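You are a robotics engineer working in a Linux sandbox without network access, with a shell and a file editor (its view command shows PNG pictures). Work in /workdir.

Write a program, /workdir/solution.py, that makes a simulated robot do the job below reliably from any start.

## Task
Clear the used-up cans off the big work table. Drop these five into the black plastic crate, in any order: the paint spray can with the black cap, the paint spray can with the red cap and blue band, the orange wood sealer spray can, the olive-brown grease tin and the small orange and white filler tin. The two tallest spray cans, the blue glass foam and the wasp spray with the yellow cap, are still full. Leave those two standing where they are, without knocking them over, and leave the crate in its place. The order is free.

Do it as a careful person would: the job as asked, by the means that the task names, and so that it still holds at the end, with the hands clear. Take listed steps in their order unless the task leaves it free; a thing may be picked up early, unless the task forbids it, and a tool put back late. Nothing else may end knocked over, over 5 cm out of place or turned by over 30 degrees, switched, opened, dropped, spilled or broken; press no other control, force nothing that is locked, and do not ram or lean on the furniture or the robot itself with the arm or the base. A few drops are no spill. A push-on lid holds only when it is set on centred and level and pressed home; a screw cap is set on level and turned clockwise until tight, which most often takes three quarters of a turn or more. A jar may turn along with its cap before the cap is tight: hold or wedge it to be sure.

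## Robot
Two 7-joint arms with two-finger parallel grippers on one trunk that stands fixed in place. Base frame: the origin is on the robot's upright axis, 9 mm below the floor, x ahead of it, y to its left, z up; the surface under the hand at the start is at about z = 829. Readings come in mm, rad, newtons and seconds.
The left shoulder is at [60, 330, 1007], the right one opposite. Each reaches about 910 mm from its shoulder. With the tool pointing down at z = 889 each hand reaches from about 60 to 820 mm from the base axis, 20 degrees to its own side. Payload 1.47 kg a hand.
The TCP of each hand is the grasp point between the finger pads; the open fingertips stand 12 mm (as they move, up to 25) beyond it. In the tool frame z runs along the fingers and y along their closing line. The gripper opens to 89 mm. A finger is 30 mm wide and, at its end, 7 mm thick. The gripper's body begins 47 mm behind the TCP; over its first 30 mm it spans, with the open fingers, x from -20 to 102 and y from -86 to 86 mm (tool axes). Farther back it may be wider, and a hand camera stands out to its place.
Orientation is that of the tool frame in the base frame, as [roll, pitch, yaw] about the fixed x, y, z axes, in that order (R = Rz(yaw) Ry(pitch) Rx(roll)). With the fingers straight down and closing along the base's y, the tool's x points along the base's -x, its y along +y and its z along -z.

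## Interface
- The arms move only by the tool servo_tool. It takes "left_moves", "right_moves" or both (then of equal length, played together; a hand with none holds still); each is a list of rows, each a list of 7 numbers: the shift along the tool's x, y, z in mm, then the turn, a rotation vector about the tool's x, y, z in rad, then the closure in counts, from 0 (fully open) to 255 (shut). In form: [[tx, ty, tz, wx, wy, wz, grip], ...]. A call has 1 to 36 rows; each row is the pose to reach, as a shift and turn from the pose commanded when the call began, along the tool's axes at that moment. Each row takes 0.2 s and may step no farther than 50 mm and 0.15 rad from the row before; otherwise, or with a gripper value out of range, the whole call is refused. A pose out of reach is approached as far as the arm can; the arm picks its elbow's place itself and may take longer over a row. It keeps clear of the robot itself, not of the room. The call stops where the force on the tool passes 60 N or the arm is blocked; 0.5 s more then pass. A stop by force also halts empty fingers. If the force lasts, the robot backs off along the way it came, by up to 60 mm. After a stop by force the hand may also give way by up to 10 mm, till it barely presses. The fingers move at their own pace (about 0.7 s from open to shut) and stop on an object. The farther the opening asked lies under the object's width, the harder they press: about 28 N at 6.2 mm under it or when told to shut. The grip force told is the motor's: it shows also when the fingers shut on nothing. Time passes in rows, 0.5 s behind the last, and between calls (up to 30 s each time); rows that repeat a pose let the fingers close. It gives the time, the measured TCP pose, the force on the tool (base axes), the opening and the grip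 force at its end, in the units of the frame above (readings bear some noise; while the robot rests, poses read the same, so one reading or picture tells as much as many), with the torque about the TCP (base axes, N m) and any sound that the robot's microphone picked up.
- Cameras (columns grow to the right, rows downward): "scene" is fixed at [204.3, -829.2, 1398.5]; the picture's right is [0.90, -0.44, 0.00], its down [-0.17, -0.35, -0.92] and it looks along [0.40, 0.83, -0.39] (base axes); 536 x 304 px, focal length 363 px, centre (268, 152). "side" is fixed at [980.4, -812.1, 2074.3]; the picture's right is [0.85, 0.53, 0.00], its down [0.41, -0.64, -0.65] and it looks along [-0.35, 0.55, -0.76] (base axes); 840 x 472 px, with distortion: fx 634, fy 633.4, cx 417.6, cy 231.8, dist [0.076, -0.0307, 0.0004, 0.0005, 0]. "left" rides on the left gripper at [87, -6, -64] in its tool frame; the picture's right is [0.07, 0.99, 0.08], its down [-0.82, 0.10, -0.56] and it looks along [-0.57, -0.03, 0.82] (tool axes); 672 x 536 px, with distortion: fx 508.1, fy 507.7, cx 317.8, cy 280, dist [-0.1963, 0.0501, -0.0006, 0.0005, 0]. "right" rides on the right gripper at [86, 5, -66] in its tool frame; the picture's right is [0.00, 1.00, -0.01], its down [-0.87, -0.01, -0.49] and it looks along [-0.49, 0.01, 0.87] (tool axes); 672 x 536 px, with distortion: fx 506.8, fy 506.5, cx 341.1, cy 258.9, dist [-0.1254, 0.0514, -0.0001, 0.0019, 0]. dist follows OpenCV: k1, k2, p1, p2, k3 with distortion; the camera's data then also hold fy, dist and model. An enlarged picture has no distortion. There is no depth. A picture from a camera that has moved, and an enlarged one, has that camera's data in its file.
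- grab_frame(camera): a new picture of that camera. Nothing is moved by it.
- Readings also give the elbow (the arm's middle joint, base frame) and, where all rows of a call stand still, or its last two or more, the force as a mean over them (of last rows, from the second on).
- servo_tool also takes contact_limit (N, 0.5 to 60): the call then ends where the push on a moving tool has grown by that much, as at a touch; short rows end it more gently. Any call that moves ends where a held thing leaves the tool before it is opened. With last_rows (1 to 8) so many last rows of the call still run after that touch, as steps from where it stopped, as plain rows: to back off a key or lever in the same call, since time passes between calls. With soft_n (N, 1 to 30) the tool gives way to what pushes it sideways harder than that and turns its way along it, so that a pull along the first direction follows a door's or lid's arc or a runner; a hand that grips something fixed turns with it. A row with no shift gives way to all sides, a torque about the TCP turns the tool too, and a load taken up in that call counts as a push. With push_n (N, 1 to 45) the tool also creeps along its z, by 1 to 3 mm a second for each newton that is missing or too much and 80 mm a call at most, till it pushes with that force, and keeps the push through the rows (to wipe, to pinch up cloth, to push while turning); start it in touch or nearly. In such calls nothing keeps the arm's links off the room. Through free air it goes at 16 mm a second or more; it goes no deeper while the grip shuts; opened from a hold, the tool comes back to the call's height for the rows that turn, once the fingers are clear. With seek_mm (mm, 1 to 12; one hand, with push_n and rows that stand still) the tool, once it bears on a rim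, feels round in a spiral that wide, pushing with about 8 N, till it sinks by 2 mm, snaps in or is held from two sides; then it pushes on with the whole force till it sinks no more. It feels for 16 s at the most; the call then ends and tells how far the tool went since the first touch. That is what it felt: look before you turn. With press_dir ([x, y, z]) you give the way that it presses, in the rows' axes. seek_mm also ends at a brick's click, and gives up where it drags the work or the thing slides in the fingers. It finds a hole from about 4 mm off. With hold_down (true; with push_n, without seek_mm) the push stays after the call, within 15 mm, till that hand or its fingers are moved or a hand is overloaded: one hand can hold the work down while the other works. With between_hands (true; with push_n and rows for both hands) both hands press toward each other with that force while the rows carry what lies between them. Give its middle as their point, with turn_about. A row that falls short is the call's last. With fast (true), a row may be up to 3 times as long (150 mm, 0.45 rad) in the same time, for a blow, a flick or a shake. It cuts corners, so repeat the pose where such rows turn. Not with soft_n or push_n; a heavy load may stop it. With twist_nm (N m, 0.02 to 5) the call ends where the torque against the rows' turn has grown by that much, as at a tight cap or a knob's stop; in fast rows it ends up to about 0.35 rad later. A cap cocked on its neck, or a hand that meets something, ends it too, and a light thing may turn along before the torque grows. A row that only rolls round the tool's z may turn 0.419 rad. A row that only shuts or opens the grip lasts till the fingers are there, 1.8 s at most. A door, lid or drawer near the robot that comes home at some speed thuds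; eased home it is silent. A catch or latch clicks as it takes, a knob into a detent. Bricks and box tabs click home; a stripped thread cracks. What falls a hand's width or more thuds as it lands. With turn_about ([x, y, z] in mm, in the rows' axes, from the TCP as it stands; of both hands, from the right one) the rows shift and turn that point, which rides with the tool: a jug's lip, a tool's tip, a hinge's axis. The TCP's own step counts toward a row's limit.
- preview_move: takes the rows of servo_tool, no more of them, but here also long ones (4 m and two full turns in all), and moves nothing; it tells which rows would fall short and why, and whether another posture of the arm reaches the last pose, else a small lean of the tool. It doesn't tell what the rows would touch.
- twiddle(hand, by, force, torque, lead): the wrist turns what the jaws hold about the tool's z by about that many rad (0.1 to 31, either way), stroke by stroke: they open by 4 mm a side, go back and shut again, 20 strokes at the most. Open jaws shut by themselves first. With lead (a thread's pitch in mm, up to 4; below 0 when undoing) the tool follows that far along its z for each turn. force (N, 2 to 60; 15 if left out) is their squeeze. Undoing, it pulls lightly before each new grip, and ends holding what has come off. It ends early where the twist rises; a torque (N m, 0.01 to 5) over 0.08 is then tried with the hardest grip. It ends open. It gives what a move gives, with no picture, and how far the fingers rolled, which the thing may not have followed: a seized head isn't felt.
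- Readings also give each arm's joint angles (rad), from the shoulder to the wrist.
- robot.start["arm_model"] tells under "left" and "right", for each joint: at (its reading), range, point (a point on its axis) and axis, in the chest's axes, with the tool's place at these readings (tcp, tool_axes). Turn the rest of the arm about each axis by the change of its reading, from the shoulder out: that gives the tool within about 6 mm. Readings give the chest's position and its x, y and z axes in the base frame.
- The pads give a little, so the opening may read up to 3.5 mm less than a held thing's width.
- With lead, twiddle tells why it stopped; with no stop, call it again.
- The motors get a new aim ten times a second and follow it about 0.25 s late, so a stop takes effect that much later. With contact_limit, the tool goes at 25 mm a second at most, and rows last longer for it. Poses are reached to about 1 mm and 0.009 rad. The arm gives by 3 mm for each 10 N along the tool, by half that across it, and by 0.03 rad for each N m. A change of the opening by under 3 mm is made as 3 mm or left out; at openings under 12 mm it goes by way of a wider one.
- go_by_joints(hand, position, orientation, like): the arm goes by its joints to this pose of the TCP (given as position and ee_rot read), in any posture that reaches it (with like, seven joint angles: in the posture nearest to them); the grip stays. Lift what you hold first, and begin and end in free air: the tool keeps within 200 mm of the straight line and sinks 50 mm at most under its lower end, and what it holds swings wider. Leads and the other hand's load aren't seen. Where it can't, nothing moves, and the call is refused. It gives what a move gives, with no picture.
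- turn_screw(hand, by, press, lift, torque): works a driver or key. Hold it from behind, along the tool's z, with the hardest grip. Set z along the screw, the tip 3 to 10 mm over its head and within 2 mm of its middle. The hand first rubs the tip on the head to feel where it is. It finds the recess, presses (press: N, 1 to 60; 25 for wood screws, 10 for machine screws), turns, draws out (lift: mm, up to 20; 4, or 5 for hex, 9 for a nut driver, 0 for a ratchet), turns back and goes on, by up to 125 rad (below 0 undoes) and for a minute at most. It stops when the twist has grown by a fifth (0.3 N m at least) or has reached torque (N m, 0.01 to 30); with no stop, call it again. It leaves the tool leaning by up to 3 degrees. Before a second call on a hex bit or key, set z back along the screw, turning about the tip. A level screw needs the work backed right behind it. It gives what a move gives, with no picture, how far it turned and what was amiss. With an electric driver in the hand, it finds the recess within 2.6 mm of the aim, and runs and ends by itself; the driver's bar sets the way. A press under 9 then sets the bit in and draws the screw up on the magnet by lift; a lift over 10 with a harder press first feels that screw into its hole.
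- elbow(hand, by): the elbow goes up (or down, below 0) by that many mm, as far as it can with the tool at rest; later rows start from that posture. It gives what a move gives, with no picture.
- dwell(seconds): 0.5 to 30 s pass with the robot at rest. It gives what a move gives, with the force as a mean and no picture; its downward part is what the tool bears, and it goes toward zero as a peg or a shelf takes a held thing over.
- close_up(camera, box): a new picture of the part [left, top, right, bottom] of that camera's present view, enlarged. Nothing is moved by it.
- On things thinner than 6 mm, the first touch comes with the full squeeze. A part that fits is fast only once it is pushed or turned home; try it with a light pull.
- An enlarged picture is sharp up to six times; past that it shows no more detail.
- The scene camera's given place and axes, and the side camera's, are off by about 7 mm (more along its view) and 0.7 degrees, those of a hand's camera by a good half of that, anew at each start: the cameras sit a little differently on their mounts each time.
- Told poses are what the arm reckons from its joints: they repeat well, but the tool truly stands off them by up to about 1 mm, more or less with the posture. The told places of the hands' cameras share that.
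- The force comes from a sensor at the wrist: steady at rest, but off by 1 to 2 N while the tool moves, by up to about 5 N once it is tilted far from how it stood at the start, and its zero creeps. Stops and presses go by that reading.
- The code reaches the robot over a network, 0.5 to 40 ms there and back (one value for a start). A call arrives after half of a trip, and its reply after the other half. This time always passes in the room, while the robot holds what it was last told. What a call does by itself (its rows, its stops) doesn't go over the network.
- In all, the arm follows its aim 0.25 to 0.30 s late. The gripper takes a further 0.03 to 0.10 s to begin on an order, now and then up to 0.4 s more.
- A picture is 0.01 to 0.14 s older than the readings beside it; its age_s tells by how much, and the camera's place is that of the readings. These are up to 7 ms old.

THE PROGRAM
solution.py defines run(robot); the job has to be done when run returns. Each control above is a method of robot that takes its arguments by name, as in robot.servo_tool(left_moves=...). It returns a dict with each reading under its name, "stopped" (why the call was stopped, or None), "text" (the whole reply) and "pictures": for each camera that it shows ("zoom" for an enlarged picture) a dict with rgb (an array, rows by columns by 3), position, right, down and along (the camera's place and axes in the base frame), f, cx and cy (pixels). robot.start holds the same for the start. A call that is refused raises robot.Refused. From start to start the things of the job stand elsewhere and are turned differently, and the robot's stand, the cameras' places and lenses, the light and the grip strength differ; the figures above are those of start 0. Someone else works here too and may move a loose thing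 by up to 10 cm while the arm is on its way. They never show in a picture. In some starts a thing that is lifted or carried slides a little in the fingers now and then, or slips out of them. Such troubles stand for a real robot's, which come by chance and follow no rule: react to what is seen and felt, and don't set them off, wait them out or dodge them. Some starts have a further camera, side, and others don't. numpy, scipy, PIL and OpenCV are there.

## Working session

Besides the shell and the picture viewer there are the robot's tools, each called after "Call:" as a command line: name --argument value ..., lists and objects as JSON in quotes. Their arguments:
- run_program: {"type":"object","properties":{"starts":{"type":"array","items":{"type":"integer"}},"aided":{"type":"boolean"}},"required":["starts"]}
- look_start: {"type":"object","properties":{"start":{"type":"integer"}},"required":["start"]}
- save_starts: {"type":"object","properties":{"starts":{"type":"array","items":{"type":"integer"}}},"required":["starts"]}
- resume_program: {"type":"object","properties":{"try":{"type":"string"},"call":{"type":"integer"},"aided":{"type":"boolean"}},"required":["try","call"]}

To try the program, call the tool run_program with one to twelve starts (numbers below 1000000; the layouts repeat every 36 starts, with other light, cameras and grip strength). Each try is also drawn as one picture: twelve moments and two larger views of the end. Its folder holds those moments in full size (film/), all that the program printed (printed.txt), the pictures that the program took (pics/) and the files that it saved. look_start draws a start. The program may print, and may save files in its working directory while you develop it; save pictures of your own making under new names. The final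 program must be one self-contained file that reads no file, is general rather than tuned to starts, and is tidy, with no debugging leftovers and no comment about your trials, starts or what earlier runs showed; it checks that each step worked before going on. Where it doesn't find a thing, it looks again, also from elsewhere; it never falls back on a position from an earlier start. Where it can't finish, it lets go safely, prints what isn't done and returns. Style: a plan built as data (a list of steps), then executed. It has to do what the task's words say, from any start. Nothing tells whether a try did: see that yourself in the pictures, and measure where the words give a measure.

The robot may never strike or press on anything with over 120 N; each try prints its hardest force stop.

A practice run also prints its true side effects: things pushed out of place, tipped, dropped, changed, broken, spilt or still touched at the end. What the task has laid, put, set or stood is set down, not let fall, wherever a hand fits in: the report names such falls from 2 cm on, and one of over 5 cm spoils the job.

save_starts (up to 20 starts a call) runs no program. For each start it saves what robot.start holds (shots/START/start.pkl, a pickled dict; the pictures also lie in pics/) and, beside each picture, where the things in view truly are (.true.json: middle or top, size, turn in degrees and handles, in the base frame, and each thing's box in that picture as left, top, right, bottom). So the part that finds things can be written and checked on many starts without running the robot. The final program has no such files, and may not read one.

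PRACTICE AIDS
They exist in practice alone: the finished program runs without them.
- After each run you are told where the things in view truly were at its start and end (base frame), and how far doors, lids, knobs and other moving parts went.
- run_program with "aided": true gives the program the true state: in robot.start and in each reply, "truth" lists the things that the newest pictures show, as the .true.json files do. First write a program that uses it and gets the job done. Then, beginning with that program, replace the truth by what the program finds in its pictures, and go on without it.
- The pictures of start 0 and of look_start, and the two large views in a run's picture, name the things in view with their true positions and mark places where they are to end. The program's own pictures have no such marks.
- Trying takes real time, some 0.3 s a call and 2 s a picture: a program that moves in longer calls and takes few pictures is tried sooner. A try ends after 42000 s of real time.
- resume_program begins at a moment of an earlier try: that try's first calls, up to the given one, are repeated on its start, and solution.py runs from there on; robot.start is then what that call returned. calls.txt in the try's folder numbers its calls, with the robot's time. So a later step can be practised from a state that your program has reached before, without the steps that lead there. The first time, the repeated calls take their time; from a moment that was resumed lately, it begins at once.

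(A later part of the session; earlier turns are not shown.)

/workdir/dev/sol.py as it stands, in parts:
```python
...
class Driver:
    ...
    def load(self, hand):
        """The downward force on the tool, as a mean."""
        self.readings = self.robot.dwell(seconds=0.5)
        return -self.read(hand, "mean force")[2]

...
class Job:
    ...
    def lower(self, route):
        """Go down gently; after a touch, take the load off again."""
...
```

```bash
cd /workdir; cat src/3_b_find.py; cat src/3_a_views.py
```

```text
# ------------------------------------------------- finding things in pictures

CONTRAST = (0.2, 0.12, 0.12)


class Probes:
    """Points on a thing's surface that should show given colours, for a batch of poses.

    Each part is (points, surface normals, weights, colour, tangents). Where there are
    tangents, the points lie on an edge that has the colour on its left.
    """

    def __init__(self, parts):
        points, normals, weights, colours, tangents = zip(*parts)

        def joined(arrays):
            return np.concatenate([np.broadcast_to(a, p.shape) for a, p in zip(arrays, points)], 1)

        self.points, self.tangents, self.weights = joined(points), joined(tangents), np.hstack(weights)
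        means, self.spreads = np.repeat(colours, [p.shape[1] for p in points], 0).swapaxes(0, 1)
        self.means = means + joined(normals)[..., 2:] * (TOP_LIGHT, 0, 0)

    def likeness(self, colours):
        return 1 / (1 + (norm((colours - self.means) / self.spreads) / 1.8) ** 4)

    def fits(self, view, slack):
        """How well each probe fits; with a slack (mm), as an edge that may be so far off."""
        if not slack:
            return self.likeness(view.at(view.colours, self.points))
        rays = view.position - self.points
        inward = unit(np.cross(rays, self.tangents)) * np.maximum(slack, 1.8 * norm(rays) / view.FOCAL)[..., None]
        inner, outer = view.at(view.colours, self.points + inward), view.at(view.colours, self.points - inward)
        contrast = norm((inner - outer) / CONTRAST) ** 2
        return self.likeness(inner) * (1 - 0.8 / (1 + contrast))


def facing(normals, points, eye):
    """How squarely the eye sees a surface, from 0 to 1."""
    return np.clip(2.5 * (normals * unit(eye - points)).sum(-1) - 0.5, 0, 1)


class CanModel:
    """Poses of a can: x and y of its middle, the height it rests at, tilt, heading, scale."""

    STANDING_STEPS = np.array([1, 1, 0, 0, 0, 0.004])
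    FALLEN_STEPS = np.array([1, 1, 0.5, 0.008, 0.015, 0])

    def __init__(self, name):
        self.name, self.kind = name, KINDS[name]
        self.extent = self.kind.height / 2

    def frame(self, poses):
        tilt, scale = poses[..., 3:4], poses[..., 5:]
        axis = np.sin(tilt) * level(poses[..., 4]) + np.cos(tilt) * UP
        rise = self.extent * np.abs(np.cos(tilt)) + self.kind.radius * np.abs(np.sin(tilt))
        return poses[..., :3] + scale * (rise * UP - self.extent * axis), axis, scale

    def thing(self, pose):
        foot, axis, _ = self.frame(pose)
        return Can(self.name, foot, axis, pose[5])

    @staticmethod
    def pose(can):
        tilt = np.arccos(np.clip(can.axis[2], -1, 1))
        rest = min(can.foot[2], can.top[2]) - can.radius * np.sin(tilt)
        return np.r_[can.middle[:2], rest, tilt, heading(can.axis), can.scale]

    def clear_of(self, poses, things):
        """Which poses don't put the can deep inside other things."""
        foot, axis, scale = self.frame(poses[:, None])
        core = foot + scale * axis * np.linspace(30, self.kind.height - 30, 4)[:, None]
        return np.min([thing.distance(core) for thing in things], axis=(0, 2)) > 15

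    def probes(self, poses, eye, edges):
        foot, axis, scale = self.frame(poses[:, None])
        side = unit(np.cross(axis, eye - foot))
        front = np.cross(side, axis)

        def around(heights, angles, radius=self.kind.radius):
            spokes = np.cos(angles)[..., None] * front + np.sin(angles)[..., None] * side
            return foot + scale * (np.array(heights)[..., None] * axis + radius * spokes), spokes

        if not edges:
            lid, _ = around(self.kind.height, [0], radius=0)
            parts = [(lid, axis, facing(axis, lid, eye), self.kind.top, 0)]
            for low, high, colour in self.kind.stripes:
                points, spokes = around((low + high) / 2, [0])
                parts.append((points, spokes, facing(spokes, points, eye), colour, 0))
            return Probes(parts)
        lid, spokes = around(self.kind.height, deg(np.arange(0, 360, 24)))
        parts = [(lid, axis, facing(axis, lid, eye), self.kind.top, np.cross(axis, spokes))]
        outline = np.arccos(np.minimum(scale[..., 0] * self.kind.radius / norm(np.cross(axis, eye - foot)), 1))
        signs = np.repeat([1, -1], 3)
        for low, high, colour in self.kind.stripes:
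            points, spokes = around(np.repeat([low, high], 3), deg([-45, 0, 45] * 2))
            weights = facing(spokes, points, eye)
            parts.append((points, spokes, weights, colour, np.cross(axis, spokes) * signs[:, None]))
            if min(low, high - low) > 40:
                points, spokes = around(low + (high - low) * np.array([0.25, 0.45, 0.65] * 2), outline * signs)
                parts.append((points, spokes + 0.3 * front, weights[:, [1, 1, 4] * 2], colour, axis * signs[:, None]))
        return Probes(parts)


class CrateModel:
    """Poses of the crate: x, y and z of its foot, yaw, scale. It is known by its rim and floor holes."""

    STEPS = np.array([1, 1, 0, 0.006, 0.005])
    PITCH, HOLE = np.array([42.3, 47.6]), 13.0
    name, extent = Crate.name, 150.0

    @staticmethod
    def thing(pose):
        return Crate(pose[:3], pose[3], pose[4])

    @staticmethod
    def pose(crate):
        return np.r_[crate.foot, crate.yaw, crate.scale]

    @staticmethod
    def clear_of(poses, _):
        return np.ones(len(poses), bool)

    def probes(self, poses, eye, edges):
        foot, axes, scale = poses[:, None, :3], level(poses[:, 3:4] + [0, np.pi / 2]), poses[:, None, 4:]
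        offset = (eye - foot) / scale

        def on_floor(local, colour, tangents=0):
            at_rim = local + (offset @ axes.swapaxes(1, 2) - local) * Crate.SIZE[2] / offset[..., 2:]
            seen = (np.abs(at_rim) < Crate.SIZE[:2] / 2 - Crate.WALL).all(-1)
            return foot + scale * (local @ axes + (Crate.FLOOR - 3) * UP), UP, 1.0 * seen, colour, tangents

        if not edges:
            return Probes([on_floor(grid([-1.5, -0.5, 0.5, 1.5], [-1, 1]) * self.PITCH, SHADED_WOOD),
                           on_floor(grid([-1, 0, 1], [-0.5, 0.5]) * self.PITCH, BLACK)])
        holes, parts = grid(np.arange(8) - 3.5, np.arange(5) - 2) * self.PITCH, []
        for outward in np.array([(1, 0), (0, 1), (-1, 0), (0, -1)]):
            along = np.array([[-outward[1], outward[0]]])
            wall = (outward + np.linspace(-0.8, 0.8, 15)[:, None] * along) * (Crate.SIZE[:2] / 2 - 1)
            rim = foot + scale * (wall @ axes + (Crate.SIZE[2] - 2) * UP)
            parts += [on_floor(holes + self.HOLE * outward, SHADED_WOOD, along @ axes),
                      (rim, UP / 2, np.ones(rim.shape[:2]), BLACK, along @ axes)]
        return Probes(parts)


def merit(fit, in_sight):
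    """How far a pose can be believed."""
    return (fit - 0.2) * in_sight / (in_sight + 0.25)


class Search:
    """Scores the poses of one thing against pictures in which other things may hide it."""

    def __init__(self, name, views, world):
        self.model = CrateModel() if name == Crate.name else CanModel(name)
        self.others = world.things(without=name)
        self.views = [(view, view.cover(self.others)) for view in views]

    def tally(self, poses, slack):
        """For each pose, how well the probes fit and what share of them is in sight.

        Each probe is averaged over the pictures that show it. The mean over the probes is
        geometric, so that one part that fits can't make up for another that doesn't.
        """
        count = self.model.probes(poses[:1], self.views[0][0].position, slack > 0).weights.size
        fitting, in_sight = np.zeros((2, len(poses), count), np.float32)
        for view, cover in self.views:
            near = np.flatnonzero(view.frames(poses[:, :3] + 60 * UP, self.model.extent))
            for first in range(0, len(near), 2000):
                batch = near[first:first + 2000]
                probes = self.model.probes(poses[batch], view.position, slack > 0)
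                weights = probes.weights * (probes.points[..., 2] > view.at(cover, probes.points))
                fitting[batch] += weights * probes.fits(view, slack)
                in_sight[batch] += weights
        trust = in_sight / (in_sight + 0.5)
        logs = np.log(0.06 + 0.94 * fitting / (in_sight + 1e-6))
        return np.exp((trust * logs).sum(-1) / (trust.sum(-1) + 1e-6)), trust.mean(-1)

    def judge(self, thing, slack=2.5):
        fit, in_sight = self.tally(self.model.pose(thing)[None], slack)
        return fit[0], in_sight[0]

    def ranked(self, poses, slack):
        return poses[np.argsort(-merit(*self.tally(poses, slack)))]

    def climb(self, poses, steps, slacks):
        """Each pose moved to where it fits best, in steps that shrink with the slack."""
        random = np.random.default_rng(0)
        for slack in slacks:
            trials = poses[:, None] + np.r_[[0 * steps], random.normal(size=(39, len(steps))) * steps * slack / 2]
            merits = merit(*self.tally(trials.reshape(-1, len(steps)), slack)).reshape(len(poses), -1)
            poses = np.take_along_axis(trials, np.argsort(-merits)[:, :3, None], 1).mean(1)
        return poses

    def refine(self, pose, steps):
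        return self.model.thing(self.climb(pose[None], steps, (4, 3, 2, 2, 1.5, 1.5, 1, 1))[0])

    def best(self, poses, steps):
        """The thing at the pose that fits best out of many rough ones, and its merit."""
        poses = self.ranked(poses, 0)[:6000]
        poses = poses[np.argsort(~self.model.clear_of(poses, self.others), kind="stable")]
        poses, seeds = self.ranked(poses[:2000], 7), []
        while len(poses) and len(seeds) < 8:
            seeds.append(poses[0])
            poses = poses[(np.abs(poses - poses[0]) > 25 * steps).any(-1)]
        seeds = self.climb(np.array(seeds), steps, (7, 7, 7, 5, 5, 4, 3))
        merits = merit(*self.tally(seeds, 2.5)) - ~self.model.clear_of(seeds, self.others)
        thing = self.refine(seeds[np.argmax(merits)], steps)
        return thing, merit(*self.judge(thing)) if merits.max() > 0 else 0.0


FAINT, LIKELY, CERTAIN = 0.15, 0.26, 0.36


def seek_crate(views, world):
    scale = world.scales.get(Crate.name, 0.98)
    poses = grid(np.arange(500, 1100, 12), np.arange(-500, 500, 12), [world.table],
                 deg(np.arange(0, 180, 7.5)), [scale])
    return Search(Crate.name, views, world).best(poses, CrateModel.STEPS)


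def rough_poses(scales, world):
    """The ways a can may rest, the likeliest first: each as many rough poses and the steps to refine them by."""
    def spread(spacing, tilt, headings):
        poses = grid(np.arange(100, 1100, spacing), np.arange(-900, 900, spacing), [world.table],
                     [deg(tilt)], deg(headings), scales)
        inside = world.crate.outside(poses[:, :3]) < 0
        return poses[~inside], poses[inside] + (0, 0, Crate.FLOOR, 0, 0, 0)

    yield np.concatenate(spread(10, 0, [0])), CanModel.STANDING_STEPS
    yield spread(9, 90, np.arange(0, 360, 10))[1], CanModel.FALLEN_STEPS
    on_table, in_crate = spread(14, 90, np.arange(0, 360, 15))
    yield on_table, CanModel.FALLEN_STEPS
    propped = ((0, -60), (0, -40), (0, -20), (0, 20), (0, 40), (30, 0), (58, 0))
    yield np.concatenate([in_crate + (0, 0, lift, deg(slope), 0, 0) for lift, slope in propped]), CanModel.FALLEN_STEPS


def seek_can(name, views, world):
    """The can wherever it stands, lies or leans, on the table or in the crate."""
    search, found = Search(name, views, world), []
    for poses, steps in rough_poses([world.scales[name]] if name in world.scales else [0.94, 1.04], world):
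        found.append(search.best(poses, steps))
        if found[-1][1] > CERTAIN:
            break
    return max(found, key=lambda one: one[1])


def find_missing(views, world):
    """Enter every missing thing that the pictures show, the plainest first."""
    if world.crate is None:
        crate, belief = seek_crate(views, world)
        if belief < FAINT:
            return
        world.enter(crate)
    found = sorted((seek_can(name, views, world) for name in world.missing()), key=lambda found: -found[1])
    for rank, (can, belief) in enumerate(found):
        if rank and (belief < CERTAIN or world.distance(can.middle) < 15):
            can, belief = seek_can(can.name, views, world)
        expected = can.name in world.dropped_in and world.crate.holds(can)
        if belief > (FAINT if expected else LIKELY):
            world.enter(can)


def crate_moved(views, world):
    """Whether the crate fits clearly better elsewhere; what lies in it spoils the plain fit."""
    search = Search(Crate.name, views, world)
    fit, in_sight = search.judge(world.crate)
    if fit > 0.5 or in_sight < 0.1:
        return False
    here = search.refine(CrateModel.pose(world.crate), CrateModel.STEPS)
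    crate, belief = seek_crate(views, world)
    shift = norm(crate.foot - world.crate.foot) + 200 * abs(np.sin(crate.yaw - world.crate.yaw))
    return bool(15 < shift < 250 and belief > max(FAINT, merit(*search.judge(here)) + 0.04))


def displaced(views, world):
    """The names of the things whose places are in sight but don't show them."""
    names = []
    for can in world.cans.values():
        fit, in_sight = Search(can.name, views, world).judge(can, slack=4)
        if fit < np.interp(in_sight, [0.08, 0.4], [0, 0.46]):
            names.append(can.name)
    return names + [Crate.name] * crate_moved(views, world)


def measure_slide(view, can):
    """How far a spray can has slid down in the hand that took the picture.

    The camera sits right over the cap, whose far rim sinks in the picture as the can slides.
    A rim counts only if all of the lid on this side of it is plain.
    """
    depths = np.arange(400)
    away = unit(np.cross(can.axis, np.cross(can.top - view.position, can.axis)))
    spokes = level(deg(np.arange(-24, 25, 8)))[:, :2] @ [away, np.cross(can.axis, away)]
    rims = can.top + can.radius * spokes[:, None] - depths[:, None] * can.axis
    steps = cv2.morphologyEx(cv2.blur(view.colours, (7, 7)), cv2.MORPH_GRADIENT, np.ones((9, 9), np.uint8))
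    deepest = (view.at(view.clear & (norm(steps / CONTRAST) > 1.4), rims) * depths).max(-1)
    return float(np.median(deepest)) if deepest.max() < 95 else 0.0
# ------------------------------------------------------------------- pictures

class View:
    """A hand camera's picture without distortion, and where it was taken from.

    Colours are logarithms relative to the table's wood, which takes out the
    exposure and the colour cast. `mount` is the camera's error on its bracket
    (shift and turn), shared by all views of that camera.
    """

    SIZE, FOCAL = np.array([760, 608]), 510.0

    def __init__(self, picture, mount, robot_spheres):
        self.mount = mount
        self.told_position = np.array(picture["position"], float)
        self.told_axes = np.array([picture[name] for name in ("right", "down", "along")], float).T
        lens = np.array([[picture["f"], 0, picture["cx"] - 0.5],
                         [0, picture.get("fy", picture["f"]), picture["cy"] - 0.5], [0, 0, 1]])
        ideal = np.array([[self.FOCAL, 0, self.SIZE[0] / 2], [0, self.FOCAL, self.SIZE[1] / 2], [0, 0, 1]])
        maps = cv2.initUndistortRectifyMap(lens, np.array(picture.get("dist", np.zeros(5)), float), None,
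                                           ideal, self.SIZE.tolist(), cv2.CV_32FC1)
        raw = np.asarray(picture["rgb"], np.float32)
        rgb = cv2.remap(raw, *maps, cv2.INTER_LINEAR, borderMode=cv2.BORDER_REPLICATE)
        self.place()
        self.clear = self.without_robot(cv2.remap(np.ones(raw.shape[:2], np.uint8), *maps, cv2.INTER_NEAREST),
                                        robot_spheres)
        red, green, blue = cv2.split(np.log(cv2.GaussianBlur(rgb, (0, 0), 0.8) + 12))
        colours = cv2.merge([(red + green + blue) / 3, red - green, green - blue])
        wood = self.clear & (green > 4.2) & (np.abs(colours[..., 1:] - (0.2, 0.4)) < 0.25).all(-1)
        self.colours = colours - np.median(colours[wood if wood.sum() > 2000 else self.clear], axis=0)

    def place(self):
        self.position = self.told_position + self.told_axes @ self.mount[:3]
        self.axes = self.told_axes @ cv2.Rodrigues(self.mount[3:])[0]

    def without_robot(self, frame, spheres):
        local = (spheres[:, :3] - self.position) @ self.axes
        for pixel, point, radius in zip(self.project(spheres[:, :3]), local, spheres[:, 3]):
            if point[2] > max(radius, 0.5 * norm(point)):
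                cv2.circle(frame, pixel.astype(int).tolist(), int(self.FOCAL * radius / point[2]), 0, -1)
        return cv2.erode(frame, np.ones((7, 7), np.uint8), borderValue=0) > 0

    def project(self, points):
        local = (points - self.position) @ self.axes
        return local[..., :2] * (self.FOCAL / np.maximum(local[..., 2:], 1e-3)) + self.SIZE / 2

    def on_level(self, pixels, height):
        """Where the rays through pixels meet a level plane."""
        rays = np.c_[(pixels - self.SIZE / 2) / self.FOCAL, np.ones(len(pixels))] @ self.axes.T
        return self.position + rays * (height - self.position[2]) / np.minimum(rays[:, 2:], -1e-3)

    def frames(self, points, margin):
        """Which points lie in the picture, or less than the margin (mm) outside it."""
        local = (points - self.position) @ self.axes
        return (np.abs(local[:, :2]) < local[:, 2:] * self.SIZE / 2 / self.FOCAL + margin).all(-1)

    def at(self, image, points):
        index = np.clip(self.project(points) + 0.5, 0, self.SIZE - 1).astype(int)
        return image[index[..., 1], index[..., 0]]

    def cover(self, things):
        """For each pixel, the height below which its ray is hidden."""
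        cover = np.zeros(self.clear.shape, np.float32)
        for piece in sorted((p for thing in things for p in thing.slices()), key=lambda p: p[:, 2].max()):
            if ((piece - self.position) @ self.axes[:, 2]).min() > 10:
                outline = cv2.convexHull(self.project(piece).round().astype(np.int32))
                cv2.fillConvexPoly(cover, outline, float(piece[:, 2].max()))
        return np.where(self.clear, cover, np.inf)

    def wood_marks(self):
        """Pixels and descriptors of knots and grain on the table."""
        wood = self.clear & (np.abs(cv2.blur(self.colours, (15, 15))) < (0.55, 0.1, 0.14)).all(-1)
        grey = np.clip(128 + 400 * (self.colours - cv2.blur(self.colours, (41, 41)))[..., 0], 0, 255)
        marks, descriptors = cv2.SIFT_create(contrastThreshold=0.02).detectAndCompute(
            grey.astype(np.uint8), cv2.erode(wood.astype(np.uint8), np.ones((11, 11), np.uint8)))
        return np.array([mark.pt for mark in marks]).reshape(-1, 2), descriptors


MOUNT_SPREAD = np.r_[[4.0] * 3, [deg(0.4)] * 3]


def measure_table(views, mounts):
    """The table's height from marks seen in several views, or None; also corrects the mounts."""
    marks = [(view, *view.wood_marks()) for view in views]
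    pairs = []
    for (a, pixels_a, ones), (b, pixels_b, others) in itertools.combinations(marks, 2):
        if min(len(pixels_a), len(pixels_b)) > 10 and norm(a.position - b.position) > 60:
            index = [(m.queryIdx, m.trainIdx) for m, n in cv2.BFMatcher().knnMatch(ones, others, k=2)
                     if m.distance < 0.8 * n.distance]
            i, j = np.array(index, int).reshape(-1, 2).T
            pairs.append((a, pixels_a[i], b, pixels_b[j]))
    if not pairs:
        return None

    def gaps(height):
        return np.concatenate([a.on_level(p, height) - b.on_level(q, height) for a, p, b, q in pairs])[:, :2]

    def misfit(values, agree):
        for mount, error in zip(mounts, values[1:].reshape(-1, 6)):
            mount[:] = error * MOUNT_SPREAD
        for view in views:
            view.place()
        return np.r_[gaps(values[0])[agree].ravel(), values[1:]]

    values = np.zeros(1 + 6 * len(mounts))
    values[0] = max(np.arange(700, 950, 5.0), key=lambda height: (norm(gaps(height)) < 12).sum())
    for tolerance in (25, 6, 3):
        agree = norm(gaps(values[0])) < tolerance
        values = least_squares(misfit, values, args=(agree,), loss="soft_l1", f_scale=tolerance / 3).x
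        misfit(values, agree)
    return values[0] if agree.sum() > 60 else None
```

```bash
cd /workdir; cat src/2_arm.py; cat dev/hook.py dev/vr.py dev/rec.py dev/p8.py dev/lw.py; ls runs | tail -12; cat runs/029_start56/printed.txt
```

```text
# ------------------------------------------------------------------ the arms

def tool_axes(azimuth, tilt):
    """Tool axes leaning from straight down toward a heading, the camera on top."""
    azimuth, tilt = np.broadcast_arrays(np.asarray(azimuth, float), np.asarray(tilt, float))
    return axes_about(UP, level(azimuth), tilt)


def axes_about(axis, toward, tilt):
    """Tool axes leaning from against `axis` toward a direction square to it.

    With a tilt below zero the hand leans likewise, but is turned half round.
    """
    c, s = np.cos(tilt)[..., None], np.sin(tilt)[..., None]
    toward = np.where(s < 0, -toward, toward)
    x, z = c * toward + s * axis, s * toward - c * axis
    return np.stack([x, np.cross(z, x), z], -1)


def down_across(axis, roll):
    """The direction square to a lying axis that is rolled so far from straight down."""
    side = unit(np.cross(axis, UP))
    return np.cos(roll)[..., None] * np.cross(axis, side) + np.sin(roll)[..., None] * side


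def beads(start, end, radius, count):
    """A row of spheres, each as (x, y, z, radius)."""
    return [(*point, radius) for point in np.linspace(start, end, count)]


def hand_spheres():
    """The hand as spheres in the tool frame, with the fingers open and on a can."""
    half = []
    for x in (-10, 10):
        half += beads((x, 50.5, 7), (x, 50.5, -28), 7, 4) + beads((x, 38, 15), (x, 44, 12), 7, 2)
    half += beads((0, 62, -42), (0, 77, -67), 10, 3) + beads((0, 70, -55), (0, 62, -76), 10, 2)
    for z, back, front in ((-56, -12, 17), (-80, -19, 21), (-105, -25, 25), (-135, -29, 29)):
        half += beads((back, 14, z), (back, 43, z), 11, 2) + beads((front, 14, z), (front, 43, z), 11, 2)
        half += [(0, 43, z, 11)]
    half += beads((-50, 13, -87), (-50, 13, -109), 10, 2) + [(0, 45, -168, 16)]
    camera = beads((50, 0, -110), (72, 0, -95), 12, 2) + [(97, 0, -78, 26)]
    return np.array(half + [(x, -y, z, r) for x, y, z, r in half] + camera)


HAND_SPHERES = hand_spheres()
COARSE_HAND = np.array([(0, 0, -125, 62), (0, 35, -55, 55), (0, -35, -55, 55), (85, 0, -85, 40),
                        (0, 45, -5, 30), (0, -45, -5, 30)], float)
# Spheres carried by each joint of the right arm, from the shoulder, with all joints at zero.
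# The left arm is its mirror image.
LINK_SPHERES = {
    1: beads((0, 50, 20), (0, 40, 130), 52, 2) + beads((0, 0, 150), (0, 0, 200), 56, 2),
    2: beads((20, 0, 250), (52, 0, 293), 56, 2),
    3: beads((52, -50, 293), (-15, -45, 365), 54, 3) + beads((-25, 0, 365), (-25, 0, 490), 52, 4),
    4: [(-25, -15, 525, 48)] + beads((-25, -58, 565), (-25, -62, 640), 48, 3),
    5: beads((-25, -30, 635), (-25, 12, 635), 52, 2) + [(-63, 5, 632, 50)]
    + beads((-101, 0, 622), (-101, 0, 680), 51, 3) + [(-101, 0, 715, 44)],
}
WRIST_BEHIND, WRIST_OFFSET, WRIST_REACH = 247.0, 76.0, 632.0


class Arm:
    """Kinematics and shape of one arm, for many postures at once."""

    def __init__(self, start, hand):
        model = start["arm_model"][hand]
        chest, origin = np.array(start["chest axes"]).T, np.array(start["chest position"])
        self.hand = hand
        self.at, self.range = np.array(model["at"]), np.array(model["range"])
        self.points = np.array(model["point"]) @ chest.T + origin
        self.axes = unit(np.array(model["axis"]) @ chest.T)
        self.skew = np.cross(np.eye(3), self.axes[:, None])
        self.tcp = chest @ model["tcp"] + origin
        self.tool = Rotation.from_matrix(chest @ np.array(model["tool_axes"]).T).as_matrix()
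        self.shoulder = self.points[0]
        turns, shifts = self.frames(np.zeros(7))
        mirror = [1, -HANDS[hand], 1]
        self.links = {j: (np.array(s)[:, :3] * mirror + self.shoulder - shifts[j]) @ turns[j]
                      for j, s in LINK_SPHERES.items()}
        self.radii = np.concatenate([np.array(s)[:, 3] for s in LINK_SPHERES.values()])

    def frames(self, joints):
        turn, shift, turns, shifts = np.eye(3), np.zeros(3), [], []
        for j, (point, skew) in enumerate(zip(self.points, self.skew)):
            angle = (joints[..., j] - self.at[j])[..., None, None]
            pivot = turn @ point + shift
            turn = turn @ (np.eye(3) + np.sin(angle) * skew + (1 - np.cos(angle)) * (skew @ skew))
            shift = pivot - turn @ point
            turns.append(turn)
            shifts.append(shift)
        return turns, shifts

    def sphere_centres(self, joints):
        turns, shifts = self.frames(joints)
        return np.concatenate([centres @ np.swapaxes(turns[j], -1, -2) + shifts[j][..., None, :]
                               for j, centres in self.links.items()], -2)

    def wrist(self, positions, axes):
        """About where the wrist joint is at these tool poses, seen from the shoulder."""
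        along = axes[..., 2]
        flange = positions - WRIST_BEHIND * along - self.shoulder
        return flange + WRIST_OFFSET * unit(np.cross(along, np.cross(along, flange + 400 * UP)))

    def within_reach(self, path):
        """The path, lowered wherever the arm would be stretched too far."""
        wrist = self.wrist(path.positions, path.axes)
        room = np.sqrt(np.maximum(WRIST_REACH ** 2 - norm(wrist[..., :2]) ** 2, 0))
        return Path(path.positions - np.maximum(wrist[..., 2] - room, 0)[..., None] * UP, path.axes)

    def tool_pose(self, joints):
        turns, shifts = self.frames(joints)
        return turns[6] @ self.tcp + shifts[6], turns[6] @ self.tool

    def step_toward(self, joints, position, axes):
        """One least-motion step toward the poses, and the error before it."""
        turns, shifts = self.frames(joints)
        tcp, tool = turns[6] @ self.tcp + shifts[6], turns[6] @ self.tool
        twist = 0.5 * np.cross(tool, axes, axis=-2).sum(-1)
        error = np.concatenate([(position - tcp) / 300, twist], -1)
        spins = np.stack([turn @ axis for turn, axis in zip(turns, self.axes)], -2)
        pivots = np.stack([t @ p + s for t, p, s in zip(turns, self.points, shifts)], -2)
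        columns = np.concatenate([np.cross(spins, tcp[..., None, :] - pivots) / 300, spins], -1)
        gram = np.swapaxes(columns, -1, -2) @ columns + 5e-4 * np.eye(6)
        step = (columns @ np.linalg.solve(gram, error[..., None]))[..., 0]
        return joints + np.clip(step, -0.3, 0.3), norm(error)

    def follow(self, joints, path):
        """Postures along a batch of paths, and which paths the arm can follow."""
        joints = np.broadcast_to(joints, (len(path.positions), 7))
        postures, able = [], np.ones(len(joints), bool)
        for k in range(path.positions.shape[1]):
            before = joints
            for _ in range(3):
                joints, error = self.step_toward(joints, path.positions[:, k], path.axes[:, k])
            slack = np.minimum(joints - self.range[:, 0], self.range[:, 1] - joints).min(-1)
            able &= (error < 0.005) & (slack > 0.12) & (np.abs(joints - before).max(-1) < 0.45)
            postures.append(joints)
        return np.stack(postures, 1), able


@dataclass
class Path:
    """Tool poses in a row; leading dimensions hold a batch of such paths."""
    positions: np.ndarray
    axes: np.ndarray

    @staticmethod
    def between(start, end, count):
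        """Straight paths between poses, each given as (positions, axes)."""
        (p0, r0), (p1, r1) = start, end
        p0, p1 = np.broadcast_arrays(p0, p1)
        r0 = np.broadcast_to(r0, p0.shape + (3,))
        share = np.linspace(0, 1, count + 1)[1:, None]
        turn = Rotation.from_matrix((np.swapaxes(r0, -1, -2) @ r1).reshape(-1, 3, 3)).as_rotvec()
        turns = Rotation.from_rotvec((turn[:, None] * share).reshape(-1, 3)).as_matrix()
        return Path(p0[..., None, :] + share * (p1 - p0)[..., None, :],
                    r0[..., None, :, :] @ turns.reshape(p0.shape[:-1] + (count, 3, 3)))

    def __add__(self, other):
        return Path(np.concatenate([self.positions, other.positions], -2),
                    np.concatenate([self.axes, other.axes], -3))

    def __getitem__(self, index):
        return Path(self.positions[index], self.axes[index])

    @property
    def end(self):
        return self.positions[..., -1, :], self.axes[..., -1, :, :]

    def shifted(self, shift):
        return Path(self.positions + shift, self.axes)

    def carry(self, points):
        """Where points of the tool frame are at each pose."""
        return points @ np.swapaxes(self.axes, -1, -2) + self.positions[..., None, :]




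import pickle as _pk, time as _tm
_run=run
def run(robot):
    REC=[]; look=Job.look; upd=Job.update; choose=Job.choose_pick; W=[]
    def look2(self,hand):
        r=self.robot.grab_frame(camera=hand); p=dict(r['pictures'][hand]); p['rgb']=cv2.imencode('.png',p['rgb'])[1]
        import sys; tag=sys._getframe(1).f_code.co_name+'/'+sys._getframe(2).f_code.co_name
        REC.append(dict(tag=tag,hand=hand,pic=p,truth=r.get('truth'),readings={k:v for k,v in self.driver.readings.items() if k not in('pictures','truth')},
           world=[(t.name,t.__dict__) for t in self.world.things()]))
        return View(r['pictures'][hand],self.mounts[hand],self.driver.in_view(hand))
    last=[None]
    def upd2(self,views):
        old={t.name:t for t in self.world.things()}; upd(self,views); out=[]
        for t in self.world.things():
            if old.get(t.name) is not t:
                m=merit(*Search(t.name,views,self.world).judge(t))
                if not old: out.append(f'{m:.2f}'[1:]); continue
                if t.name in self.world.dropped_in and t.name!=last[0].name and self.world.crate.holds(t): continue
                out.append(f'{t.name[:3]} m{m:.2f}')
                if t.name!='crate':
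                    out.append(f't{np.degrees(np.arccos(min(1,t.axis[2]))):.0f}')
                    if last[0] is not None and last[0].name==t.name: out.append(f'd{norm((t.middle-last[0].middle)[:2]):.0f}'+('' if self.world.crate.holds(t) else ' OUT'))
        print(f'  [{len(REC)}]',*out,self.world.missing() or '')
    def choose2(self):
        p,r=choose(self)
        if p:
            c=last[0]=r.hold.can_at(*r.legs['lower'].end)
            print(f'{c.name[:3]} {p.hand[0]} {p.cost:.1f}/{r.cost:.1f} f{CanModel.pose(c)[2]-self.world.crate.floor:.0f}{"LY"*(not c.upright)}',end=' ')
        return p,r
    global measure_slide; ms=measure_slide
    def measure_slide(v,c):
        s=ms(v,c)
        if s>4: print(f's{s:.0f}',end=' ')
        return s
    Job.look=look2; Job.update=upd2; Job.choose_pick=choose2
    try: _run(robot)
    finally: _pk.dump((robot.start['arm_model'],REC),open('rec.pkl','wb'))
import sys
from rec import *; from mont import mont
out=[]
for a in sys.argv[3:]:
    run,idx=a.split(':'); am,R=pickle.load(open(glob.glob(f'../runs/{run}/rec.pkl')[0],'rb'))
    for i in map(int,idx.split(',')):
        r=R[i]; im=cv2.imdecode(r['pic']['rgb'],1)[...,::-1].copy(); im=(255*(im/255.)**.75).astype(np.uint8); cv2.putText(im,f"{run} {i} {r['tag']} {r['readings']['time_s']}",(5,20),0,.6,(0,255,0),2); out.append(im)
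mont(out,int(sys.argv[1]),'v.png',int(sys.argv[2]))
import pickle,cv2,numpy as np,glob
def loadrec(path):
    am,R=pickle.load(open(path,'rb'))
    for r in R: r['pic']['rgb']=cv2.imdecode(r['pic']['rgb'],1)
    return R
import sol as S
def mkviews(path,sel=None):
    am,R=pickle.load(open(path,'rb'))
    class Rb: pass
    rb=Rb(); rb.start=dict(R[0]['readings'],arm_model=am); dr=S.Driver(rb)
    mounts={h:np.zeros(6) for h in S.HANDS}; V=[]
    for r in R:
        if sel and not sel(r): continue
        r['pic']['rgb']=cv2.imdecode(r['pic']['rgb'],1); dr.readings=r['readings']
        v=S.View(r['pic'],mounts[r['hand']],dr.in_view(r['hand'])); v.rec=r; V.append(v)
    return V,mounts
def tworld(truth):
    T={t['name']:t for t in truth}; c=T['scrap crate']; z=c['foot_top_z'][0]
    w=S.World(z,S.Crate(np.array([*c['centre'][:2],z]),np.radians(c['yaw']),c['size'][0]/400))
    sc=T['glass foam can']['size'][2]/254.5
    for n in S.KINDS:
        if n in T and T[n]['tilt']<3: w.cans[n]=S.Can(n,np.array([*T[n]['centre'][:2],T[n]['foot_top_z'][0]]),S.UP,sc if S.KINDS[n].cap else 1.)
    return w
def show(v):
    im=np.clip(np.exp(v.colours@np.linalg.inv(np.array([[1/3,1/3,1/3],[1,-1,0],[0,1,-1]])).T)*[190,160,115]-12,0,255).astype(np.uint8)[...,::-1].copy()
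    im[~v.clear]=im[~v.clear]//2+np.array([0,50,0],np.uint8); return im
from p6 import *
import copy
def setup(run):
    V,m=mkviews(f'../runs/{run}/rec.pkl'); z=measure_table(V[:14],list(m.values())); [v.place() for v in V]
    return V,z
def world_at(v,z):
    w=World(z)
    for n,d in v.rec['world']: w.enter(Crate(**d) if n=='crate' else Can(**d))
    return w
if __name__=='__main__':
    V,z=setup('013_start10'); print([(i,v.rec['tag'][:12]) for i,v in enumerate(V)][36:56])
    w0=world_at(V[14],z); w=world_at(V[47],z); w1=world_at(V[50],z); VV=V[47:50]
    for ww in (w,w1):
        for t in ww.things(): print(t.name,np.array(Search(t.name,VV,ww).judge(t)),getattr(t,'middle',t.foot))
        print()
    mont([draw(v,ww.things()) for ww in (w,w1) for v in VV],3,'v.png',600)
import os; os.environ['OMP_NUM_THREADS']='1'
from rec import *; from sol import *
np.set_printoptions(precision=2,suppress=True,linewidth=200)
def job_at(run,i=-1):
    am,R=pickle.load(open(f'../runs/{run}/rec.pkl','rb'))
    class Rb: Refused=Exception
    rb=Rb(); rb.start=dict(R[i]['readings'],arm_model=am); j=Job(rb)
    for n,d in R[i]['world']: j.world.enter(Crate(**d) if n=='crate' else Can(**d))
    j.world.table=j.world.crate.foot[2]
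    return j
if __name__=='__main__':
  for run in ('013_start3','013_start8'):
    j=job_at(run); w=j.world; print(run,w.crate,w.left_over())
    for n,c in w.cans.items(): print('  ',n,c.middle,c.axis,w.crate.holds(c))
    for n in w.left_over():
        for h in HANDS:
            r=j.planner(h).picks(w.cans[n],j.driver.pose(h),j.driver.joints(h)); print(n,h,len(r),[round(x.cost,1) for x in r[:5]])
026_start25
026_start8
027_start18
028_start18
029_start36
029_start38
029_start45
029_start50
029_start53
029_start54
029_start56
029_start57
  [14] .40 .54 .51 .51 .52 .49 .45 .49 
gre l 0.4/3.6 f15   [23] gre m0.44 t0 d2 
fil r 0.6/4.7 f51   [32] fil m0.48 t0 d17 
red r 0.2/4.9 f51   [43] red m0.44 t0 d6 
bla l 0.3/7.0 f75   [54] ['black paint can']
  [68] ['black paint can']
  [82] ['black paint can']
woo l 0.5/4.5 f51 Could not lower the wood sealer can: it stopped 133 mm short
  [90] ['wood sealer can']
Could not back off the wood sealer can: the left hand fell 28 mm short
  [97] ['wood sealer can', 'black paint can', 'grease tin']
  [111] ['wood sealer can', 'black paint can', 'grease tin']
  [125] ['wood sealer can', 'black paint can', 'grease tin']
The wood sealer can was let go in the crate; it can't be made out there, nor anywhere else.
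The black paint can was let go in the crate; it can't be made out there, nor anywhere else.
The grease tin was let go in the crate; it can't be made out there, nor anywhere else.
Done: the five used-up cans are in the crate and the two full ones stand.
```

```bash
cd /workdir/dev; python3 - <<'E'
import pickle
am,R=pickle.load(open('../runs/029_start56/rec.pkl','rb'))
for i,r in enumerate(R[40:56],40): print(i,r['tag'],r['hand'],r['readings']['time_s'],r['readings']['left_position'],r['readings']['left_ee_rot'],r['readings']['left_ft_force'],r['readings']['left_finger_gap'])
E
python3 vr.py 3 560 029_start56:47,48,49,50,51,52; ls ../runs/029_start56; grep -n "" ../runs/029_start56/calls.txt | sed -n 115,160p | cut -c1-200
```

```text
40 look_from/review right 209.9 [380.0, 437.5, 1399.8] [-3.128, -1.128, -0.886] [-0.5, 0.2, -0.4] 88.8
41 look_from/review right 213.9 [380.1, 437.5, 1399.8] [-3.128, -1.128, -0.887] [0.0, 0.4, -0.1] 88.8
42 review/clear_next_can left 213.9 [380.1, 437.5, 1399.8] [-3.128, -1.128, -0.887] [0.0, 0.4, -0.1] 88.8
43 aim/execute left 223.8 [400.5, 291.7, 1180.9] [-3.138, -1.105, -1.557] [-0.3, 0.5, -0.2] 88.8
44 aim/execute right 223.8 [400.5, 291.7, 1180.9] [-3.138, -1.105, -1.557] [-0.3, 0.5, -0.2] 88.8
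45 aim/execute left 226.3 [401.2, 293.4, 966.3] [3.135, -1.1, -1.557] [-0.1, 0.4, -0.3] 88.8
46 aim/execute right 226.3 [401.2, 293.4, 966.3] [3.135, -1.1, -1.557] [-0.1, 0.4, -0.3] 88.8
47 check_load/execute left 232.8 [401.9, 235.1, 961.7] [-3.138, -1.101, -1.557] [-0.1, 0.2, -3.4] 68.0
48 check_load/execute left 236.8 [403.0, 234.8, 1269.6] [-3.142, -1.098, -1.56] [-0.5, -0.2, -3.5] 68.0
49 check_crate/execute right 241.2 [778.4, 136.2, 1268.9] [3.14, -1.096, 0.377] [0.0, 0.3, -3.9] 68.0
50 check_crate/execute right 251.7 [777.0, 137.5, 1022.2] [-3.134, -1.101, 0.368] [0.0, 0.9, -3.9] 68.0
51 look_from/review left 259.3 [619.4, 130.2, 1329.6] [-3.129, -0.857, -0.403] [0.5, 0.3, -0.3] 88.8
52 look_from/review left 261.9 [381.0, 437.6, 1400.1] [-3.129, -1.131, -0.89] [0.2, 0.2, -0.3] 88.8
53 review/clear_next_can right 261.9 [381.0, 437.6, 1400.1] [-3.129, -1.131, -0.89] [0.2, 0.2, -0.3] 88.8
54 look_from/survey left 268.9 [429.4, 130.1, 1379.8] [3.138, -1.051, -1.217] [-0.3, 0.2, -0.5] 88.8
55 look_from/survey left 271.1 [400.1, 150.0, 1330.3] [3.138, -0.52, -0.525] [-0.2, 0.4, -0.2] 88.8
calls.txt
film
film.png
pics
printed.txt
rec.pkl
solution.py
115:115 226.3 s servo_tool
116:116 226.3 s grab_frame
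117:117 226.3 s grab_frame
118:118 228.2 s servo_tool
119:119 229.2 s dwell
120:120 230.3 s servo_tool
121:121 231.8 s servo_tool
122:122 232.8 s dwell
123:123 232.8 s grab_frame
124:124 235.8 s servo_tool
125:125 236.8 s dwell
126:126 236.8 s grab_frame
127:127 241.2 s servo_tool
128:128 241.2 s grab_frame
129:129 251.7 s servo_tool
130:130 251.7 s grab_frame
131:131 252.6 s servo_tool
132:132 254.3 s servo_tool
133:133 256.3 s servo_tool
134:134 257.2 s servo_tool
135:135 259.3 s servo_tool
136:136 259.3 s grab_frame
137:137 261.9 s servo_tool
138:138 261.9 s grab_frame
139:139 262.0 s grab_frame
140:140 268.9 s servo_tool
141:141 268.9 s grab_frame
142:142 271.1 s servo_tool
143:143 271.1 s grab_frame
144:144 272.9 s servo_tool
145:145 272.9 s grab_frame
146:146 275.0 s servo_tool
147:147 275.0 s grab_frame
148:148 278.2 s servo_tool
149:149 278.2 s grab_frame
150:150 280.4 s servo_tool
151:151 280.4 s grab_frame
152:152 283.0 s servo_tool
153:153 283.0 s grab_frame
154:154 285.4 s servo_tool
155:155 285.4 s grab_frame
156:156 287.5 s servo_tool
157:157 287.5 s grab_frame
158:158 289.3 s servo_tool
159:159 289.3 s grab_frame
160:160 291.5 s servo_tool
```

View /workdir/dev/v.png

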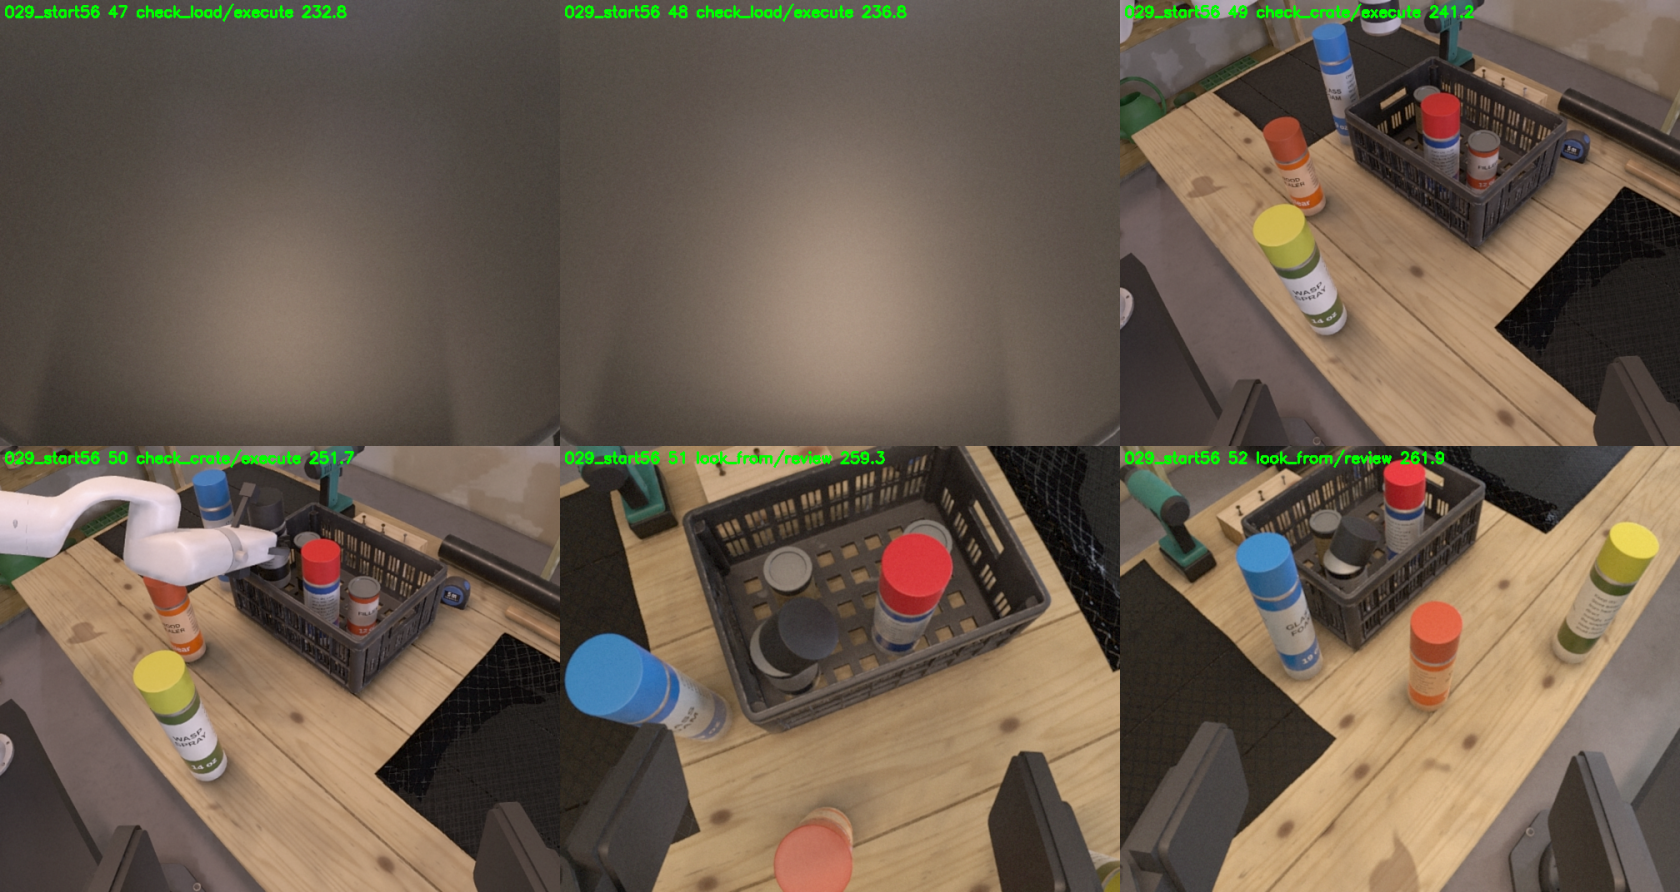

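```bash
cd /workdir; cat > solution.py <<'E'
import numpy as np, cv2
from scipy.spatial.transform import Rotation
def run(robot):
    k=[0]
    def snap(r):
        z=robot.close_up(camera="right",box=[100,0,300,200])
        cv2.imwrite(f"z{k[0]}.png",z["pictures"]["zoom"]["rgb"][...,::-1])
        l=robot.grab_frame(camera="left")
        cv2.imwrite(f"l{k[0]}.png",l["pictures"]["left"]["rgb"][...,::-1]); k[0]+=1
        print(r and (r["left_position"],r["left_ft_force"],r["left_finger_gap"],[x for x in r["text"].splitlines() if "sound" in x.lower()]),[(t["name"],t["centre"],t["tilt"],t["size"]) for t in z["truth"] if "black" in t["name"] or "cap" in t["name"]])
    snap(None)
    r=robot.servo_tool(left_moves=[[0]*6+[0]]); snap(r)
    R=Rotation.from_euler("xyz",r["left_ee_rot"]).as_matrix()
    d=(-16*R[:,2]*(1,1,0))@R
    r=robot.servo_tool(left_moves=[[*(d*s),0,0,0,0] for s in np.linspace(0,1,7)[1:]]); snap(r)
    for i in range(3):
        d=np.array([0,0,40])@R
        r=robot.servo_tool(left_moves=[[*(d*s),0,0,0,0] for s in np.linspace(0,1,3)[1:]]); snap(r)
E
```

```text
(no output)
```

Call:
resume_program --try "029_start56" --call 130 --aided true

```text
start 56: the program ran to its end; ended at 257 s after 17 calls; force stops 0; side effects: none; picture: runs/030_start56/film.png
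truly, at the start (base frame, mm): black paint can middle [403.0, 224.0, 916.0], turned 66.0 degrees; scrap crate middle [858.0, 33.0, 903.0], turned -87.0 degrees; red paint can middle [526.0, -437.0, 926.0], turned 96.0 degrees; wood sealer can middle [563.0, 179.0, 924.0], turned -56.0 degrees; grease tin middle [398.0, 57.0, 899.0], turned 105.0 degrees; filler tin middle [537.0, -99.0, 889.0], turned 60.0 degrees; glass foam can middle [763.0, 291.0, 959.0], turned -77.0 degrees; wasp spray can middle [435.0, -76.0, 956.0], turned -22.0 degrees; spray can cap middle [403.0, 224.0, 999.0], turned 66.0 degrees; spray can cap middle [435.0, -76.0, 1080.0], turned -22.0 degrees; spray can cap middle [526.0, -437.0, 1021.0], turned 96.0 degrees; spray can cap middle [563.0, 179.0, 1016.0], turned -56.0 degrees
truly, at the end (base frame, mm): black paint can middle [788.0, 151.0, 927.0], turned 180.0 degrees; scrap crate middle [858.0, 33.0, 903.0], turned -87.0 degrees; red paint can middle [794.0, -1.0, 938.0], turned 89.0 degrees; wood sealer can middle [563.0, 179.0, 924.0], turned -56.0 degrees; grease tin middle [868.0, 119.0, 910.0], turned 127.0 degrees; filler tin middle [858.0, -53.0, 900.0], turned -20.0 degrees; glass foam can middle [763.0, 291.0, 959.0], turned -77.0 degrees; wasp spray can middle [435.0, -76.0, 956.0], turned -22.0 degrees; spray can cap middle [788.0, 151.0, 1011.0], turned 180.0 degrees; spray can cap middle [763.0, 291.0, 1086.0], turned -77.0 degrees; spray can cap middle [794.0, -1.0, 1032.0], turned 89.0 degrees; spray can cap middle [563.0, 179.0, 1016.0], turned -56.0 degrees; spray can cap middle [435.0, -76.0, 1080.0], turned -22.0 degrees; left screw middle [1108.0, 169.0, 899.0], slid to 0.0 (shut 0.0, open 22.0); right screw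 middle [1113.0, 109.0, 899.0], slid to 0.0 (shut 0.0, open 22.0); teal drill middle [1126.0, 302.0, 955.0], turned 3.0 degrees
truly, parts that move: right screw slides from 0 (shut) to 22 (open) mm: 0 at the start, 0 to 0 on the way, 0 at the end; left screw slides from 0 (shut) to 22 (open) mm: 0 at the start, 0 to 0 on the way, 0 at the end; nail slides from 0 (shut) to 22 (open) mm: 0 at the start, 0 to 0 on the way, 0 at the end
None [('black paint can', [788.0, 142.0, 1002.0], 0, [69.0, 69.0, 184.0]), ('spray can cap', [788.0, 141.0, 1086.0], 0, [69.0, 69.0, 52.0]), ('spray can cap', [794.0, -1.0, 1032.0], 0, [69.0, 69.0, 52.0]), ('spray can cap', [763.0, 291.0, 1086.0], 0, [69.0, 69.0, 52.0]), ('spray can cap', [563.0, 179.0, 1016.0], 0, [69.0, 69.0, 52.0])]
([777.2, 137.4, 1022.7], [0.3, 0.6, 0.0], 88.8, []) [('black paint can', [788.0, 151.0, 927.0], 0, [69.0, 69.0, 184.0]), ('spray can cap', [788.0, 151.0, 1011.0], 0, [69.0, 69.0, 52.0]), ('spray can cap', [794.0, -1.0, 1032.0], 0, [69.0, 69.0, 52.0]), ('spray can cap', [763.0, 291.0, 1086.0], 0, [69.0, 69.0, 52.0]), ('spray can cap', [563.0, 179.0, 1016.0], 0, [69.0, 69.0, 52.0])]
([764.0, 132.1, 1022.1], [0.4, 0.1, 0.0], 88.8, []) [('black paint can', [788.0, 151.0, 927.0], 0, [69.0, 69.0, 184.0]), ('spray can cap', [788.0, 151.0, 1011.0], 0, [69.0, 69.0, 52.0]), ('spray can cap', [794.0, -1.0, 1032.0], 0, [69.0, 69.0, 52.0]), ('spray can cap', [763.0, 291.0, 1086.0], 0, [69.0, 69.0, 52.0]), ('spray can cap', [563.0, 179.0, 1016.0], 0, [69.0, 69.0, 52.0])]
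([764.1, 132.2, 1062.4], [0.2, 0.0, -0.6], 88.8, []) [('black paint can', [788.0, 151.0, 927.0], 0, [69.0, 69.0, 184.0]), ('spray can cap', [788.0, 151.0, 1011.0], 0, [69.0, 69.0, 52.0]), ('spray can cap', [794.0, -1.0, 1032.0], 0, [69.0, 69.0, 52.0]), ('spray can cap', [763.0, 291.0, 1086.0], 0, [69.0, 69.0, 52.0]), ('spray can cap', [563.0, 179.0, 1016.0], 0, [69.0, 69.0, 52.0]), ('spray can cap', [435.0, -76.0, 1080.0], 0, [69.0, 69.0, 52.0])]
([763.9, 132.1, 1102.7], [0.7, 0.4, -0.2], 88.8, []) [('black paint can', [788.0, 151.0, 927.0], 0, [69.0, 69.0, 184.0]), ('spray can cap', [788.0, 151.0, 1011.0], 0, [69.0, 69.0, 52.0]), ('spray can cap', [794.0, -1.0, 1032.0], 0, [69.0, 69.0, 52.0]), ('spray can cap', [763.0, 291.0, 1086.0], 0, [69.0, 69.0, 52.0]), ('spray can cap', [563.0, 179.0, 1016.0], 0, [69.0, 69.0, 52.0]), ('spray can cap', [435.0, -76.0, 1080.0], 0, [69.0, 69.0, 52.0])]
([764.5, 132.5, 1142.8], [0.1, 0.2, -0.4], 88.8, []) [('black paint can', [788.0, 151.0, 927.0], 0, [69.0, 69.0, 184.0]), ('spray can cap', [788.0, 151.0, 1011.0], 0, [69.0, 69.0, 52.0]), ('spray can cap', [763.0, 291.0, 1086.0], 0, [69.0, 69.0, 52.0]), ('spray can cap', [794.0, -1.0, 1032.0], 0, [69.0, 69.0, 52.0]), ('spray can cap', [563.0, 179.0, 1016.0], 0, [69.0, 69.0, 52.0]), ('spray can cap', [435.0, -76.0, 1080.0], 0, [69.0, 69.0, 52.0])]
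```

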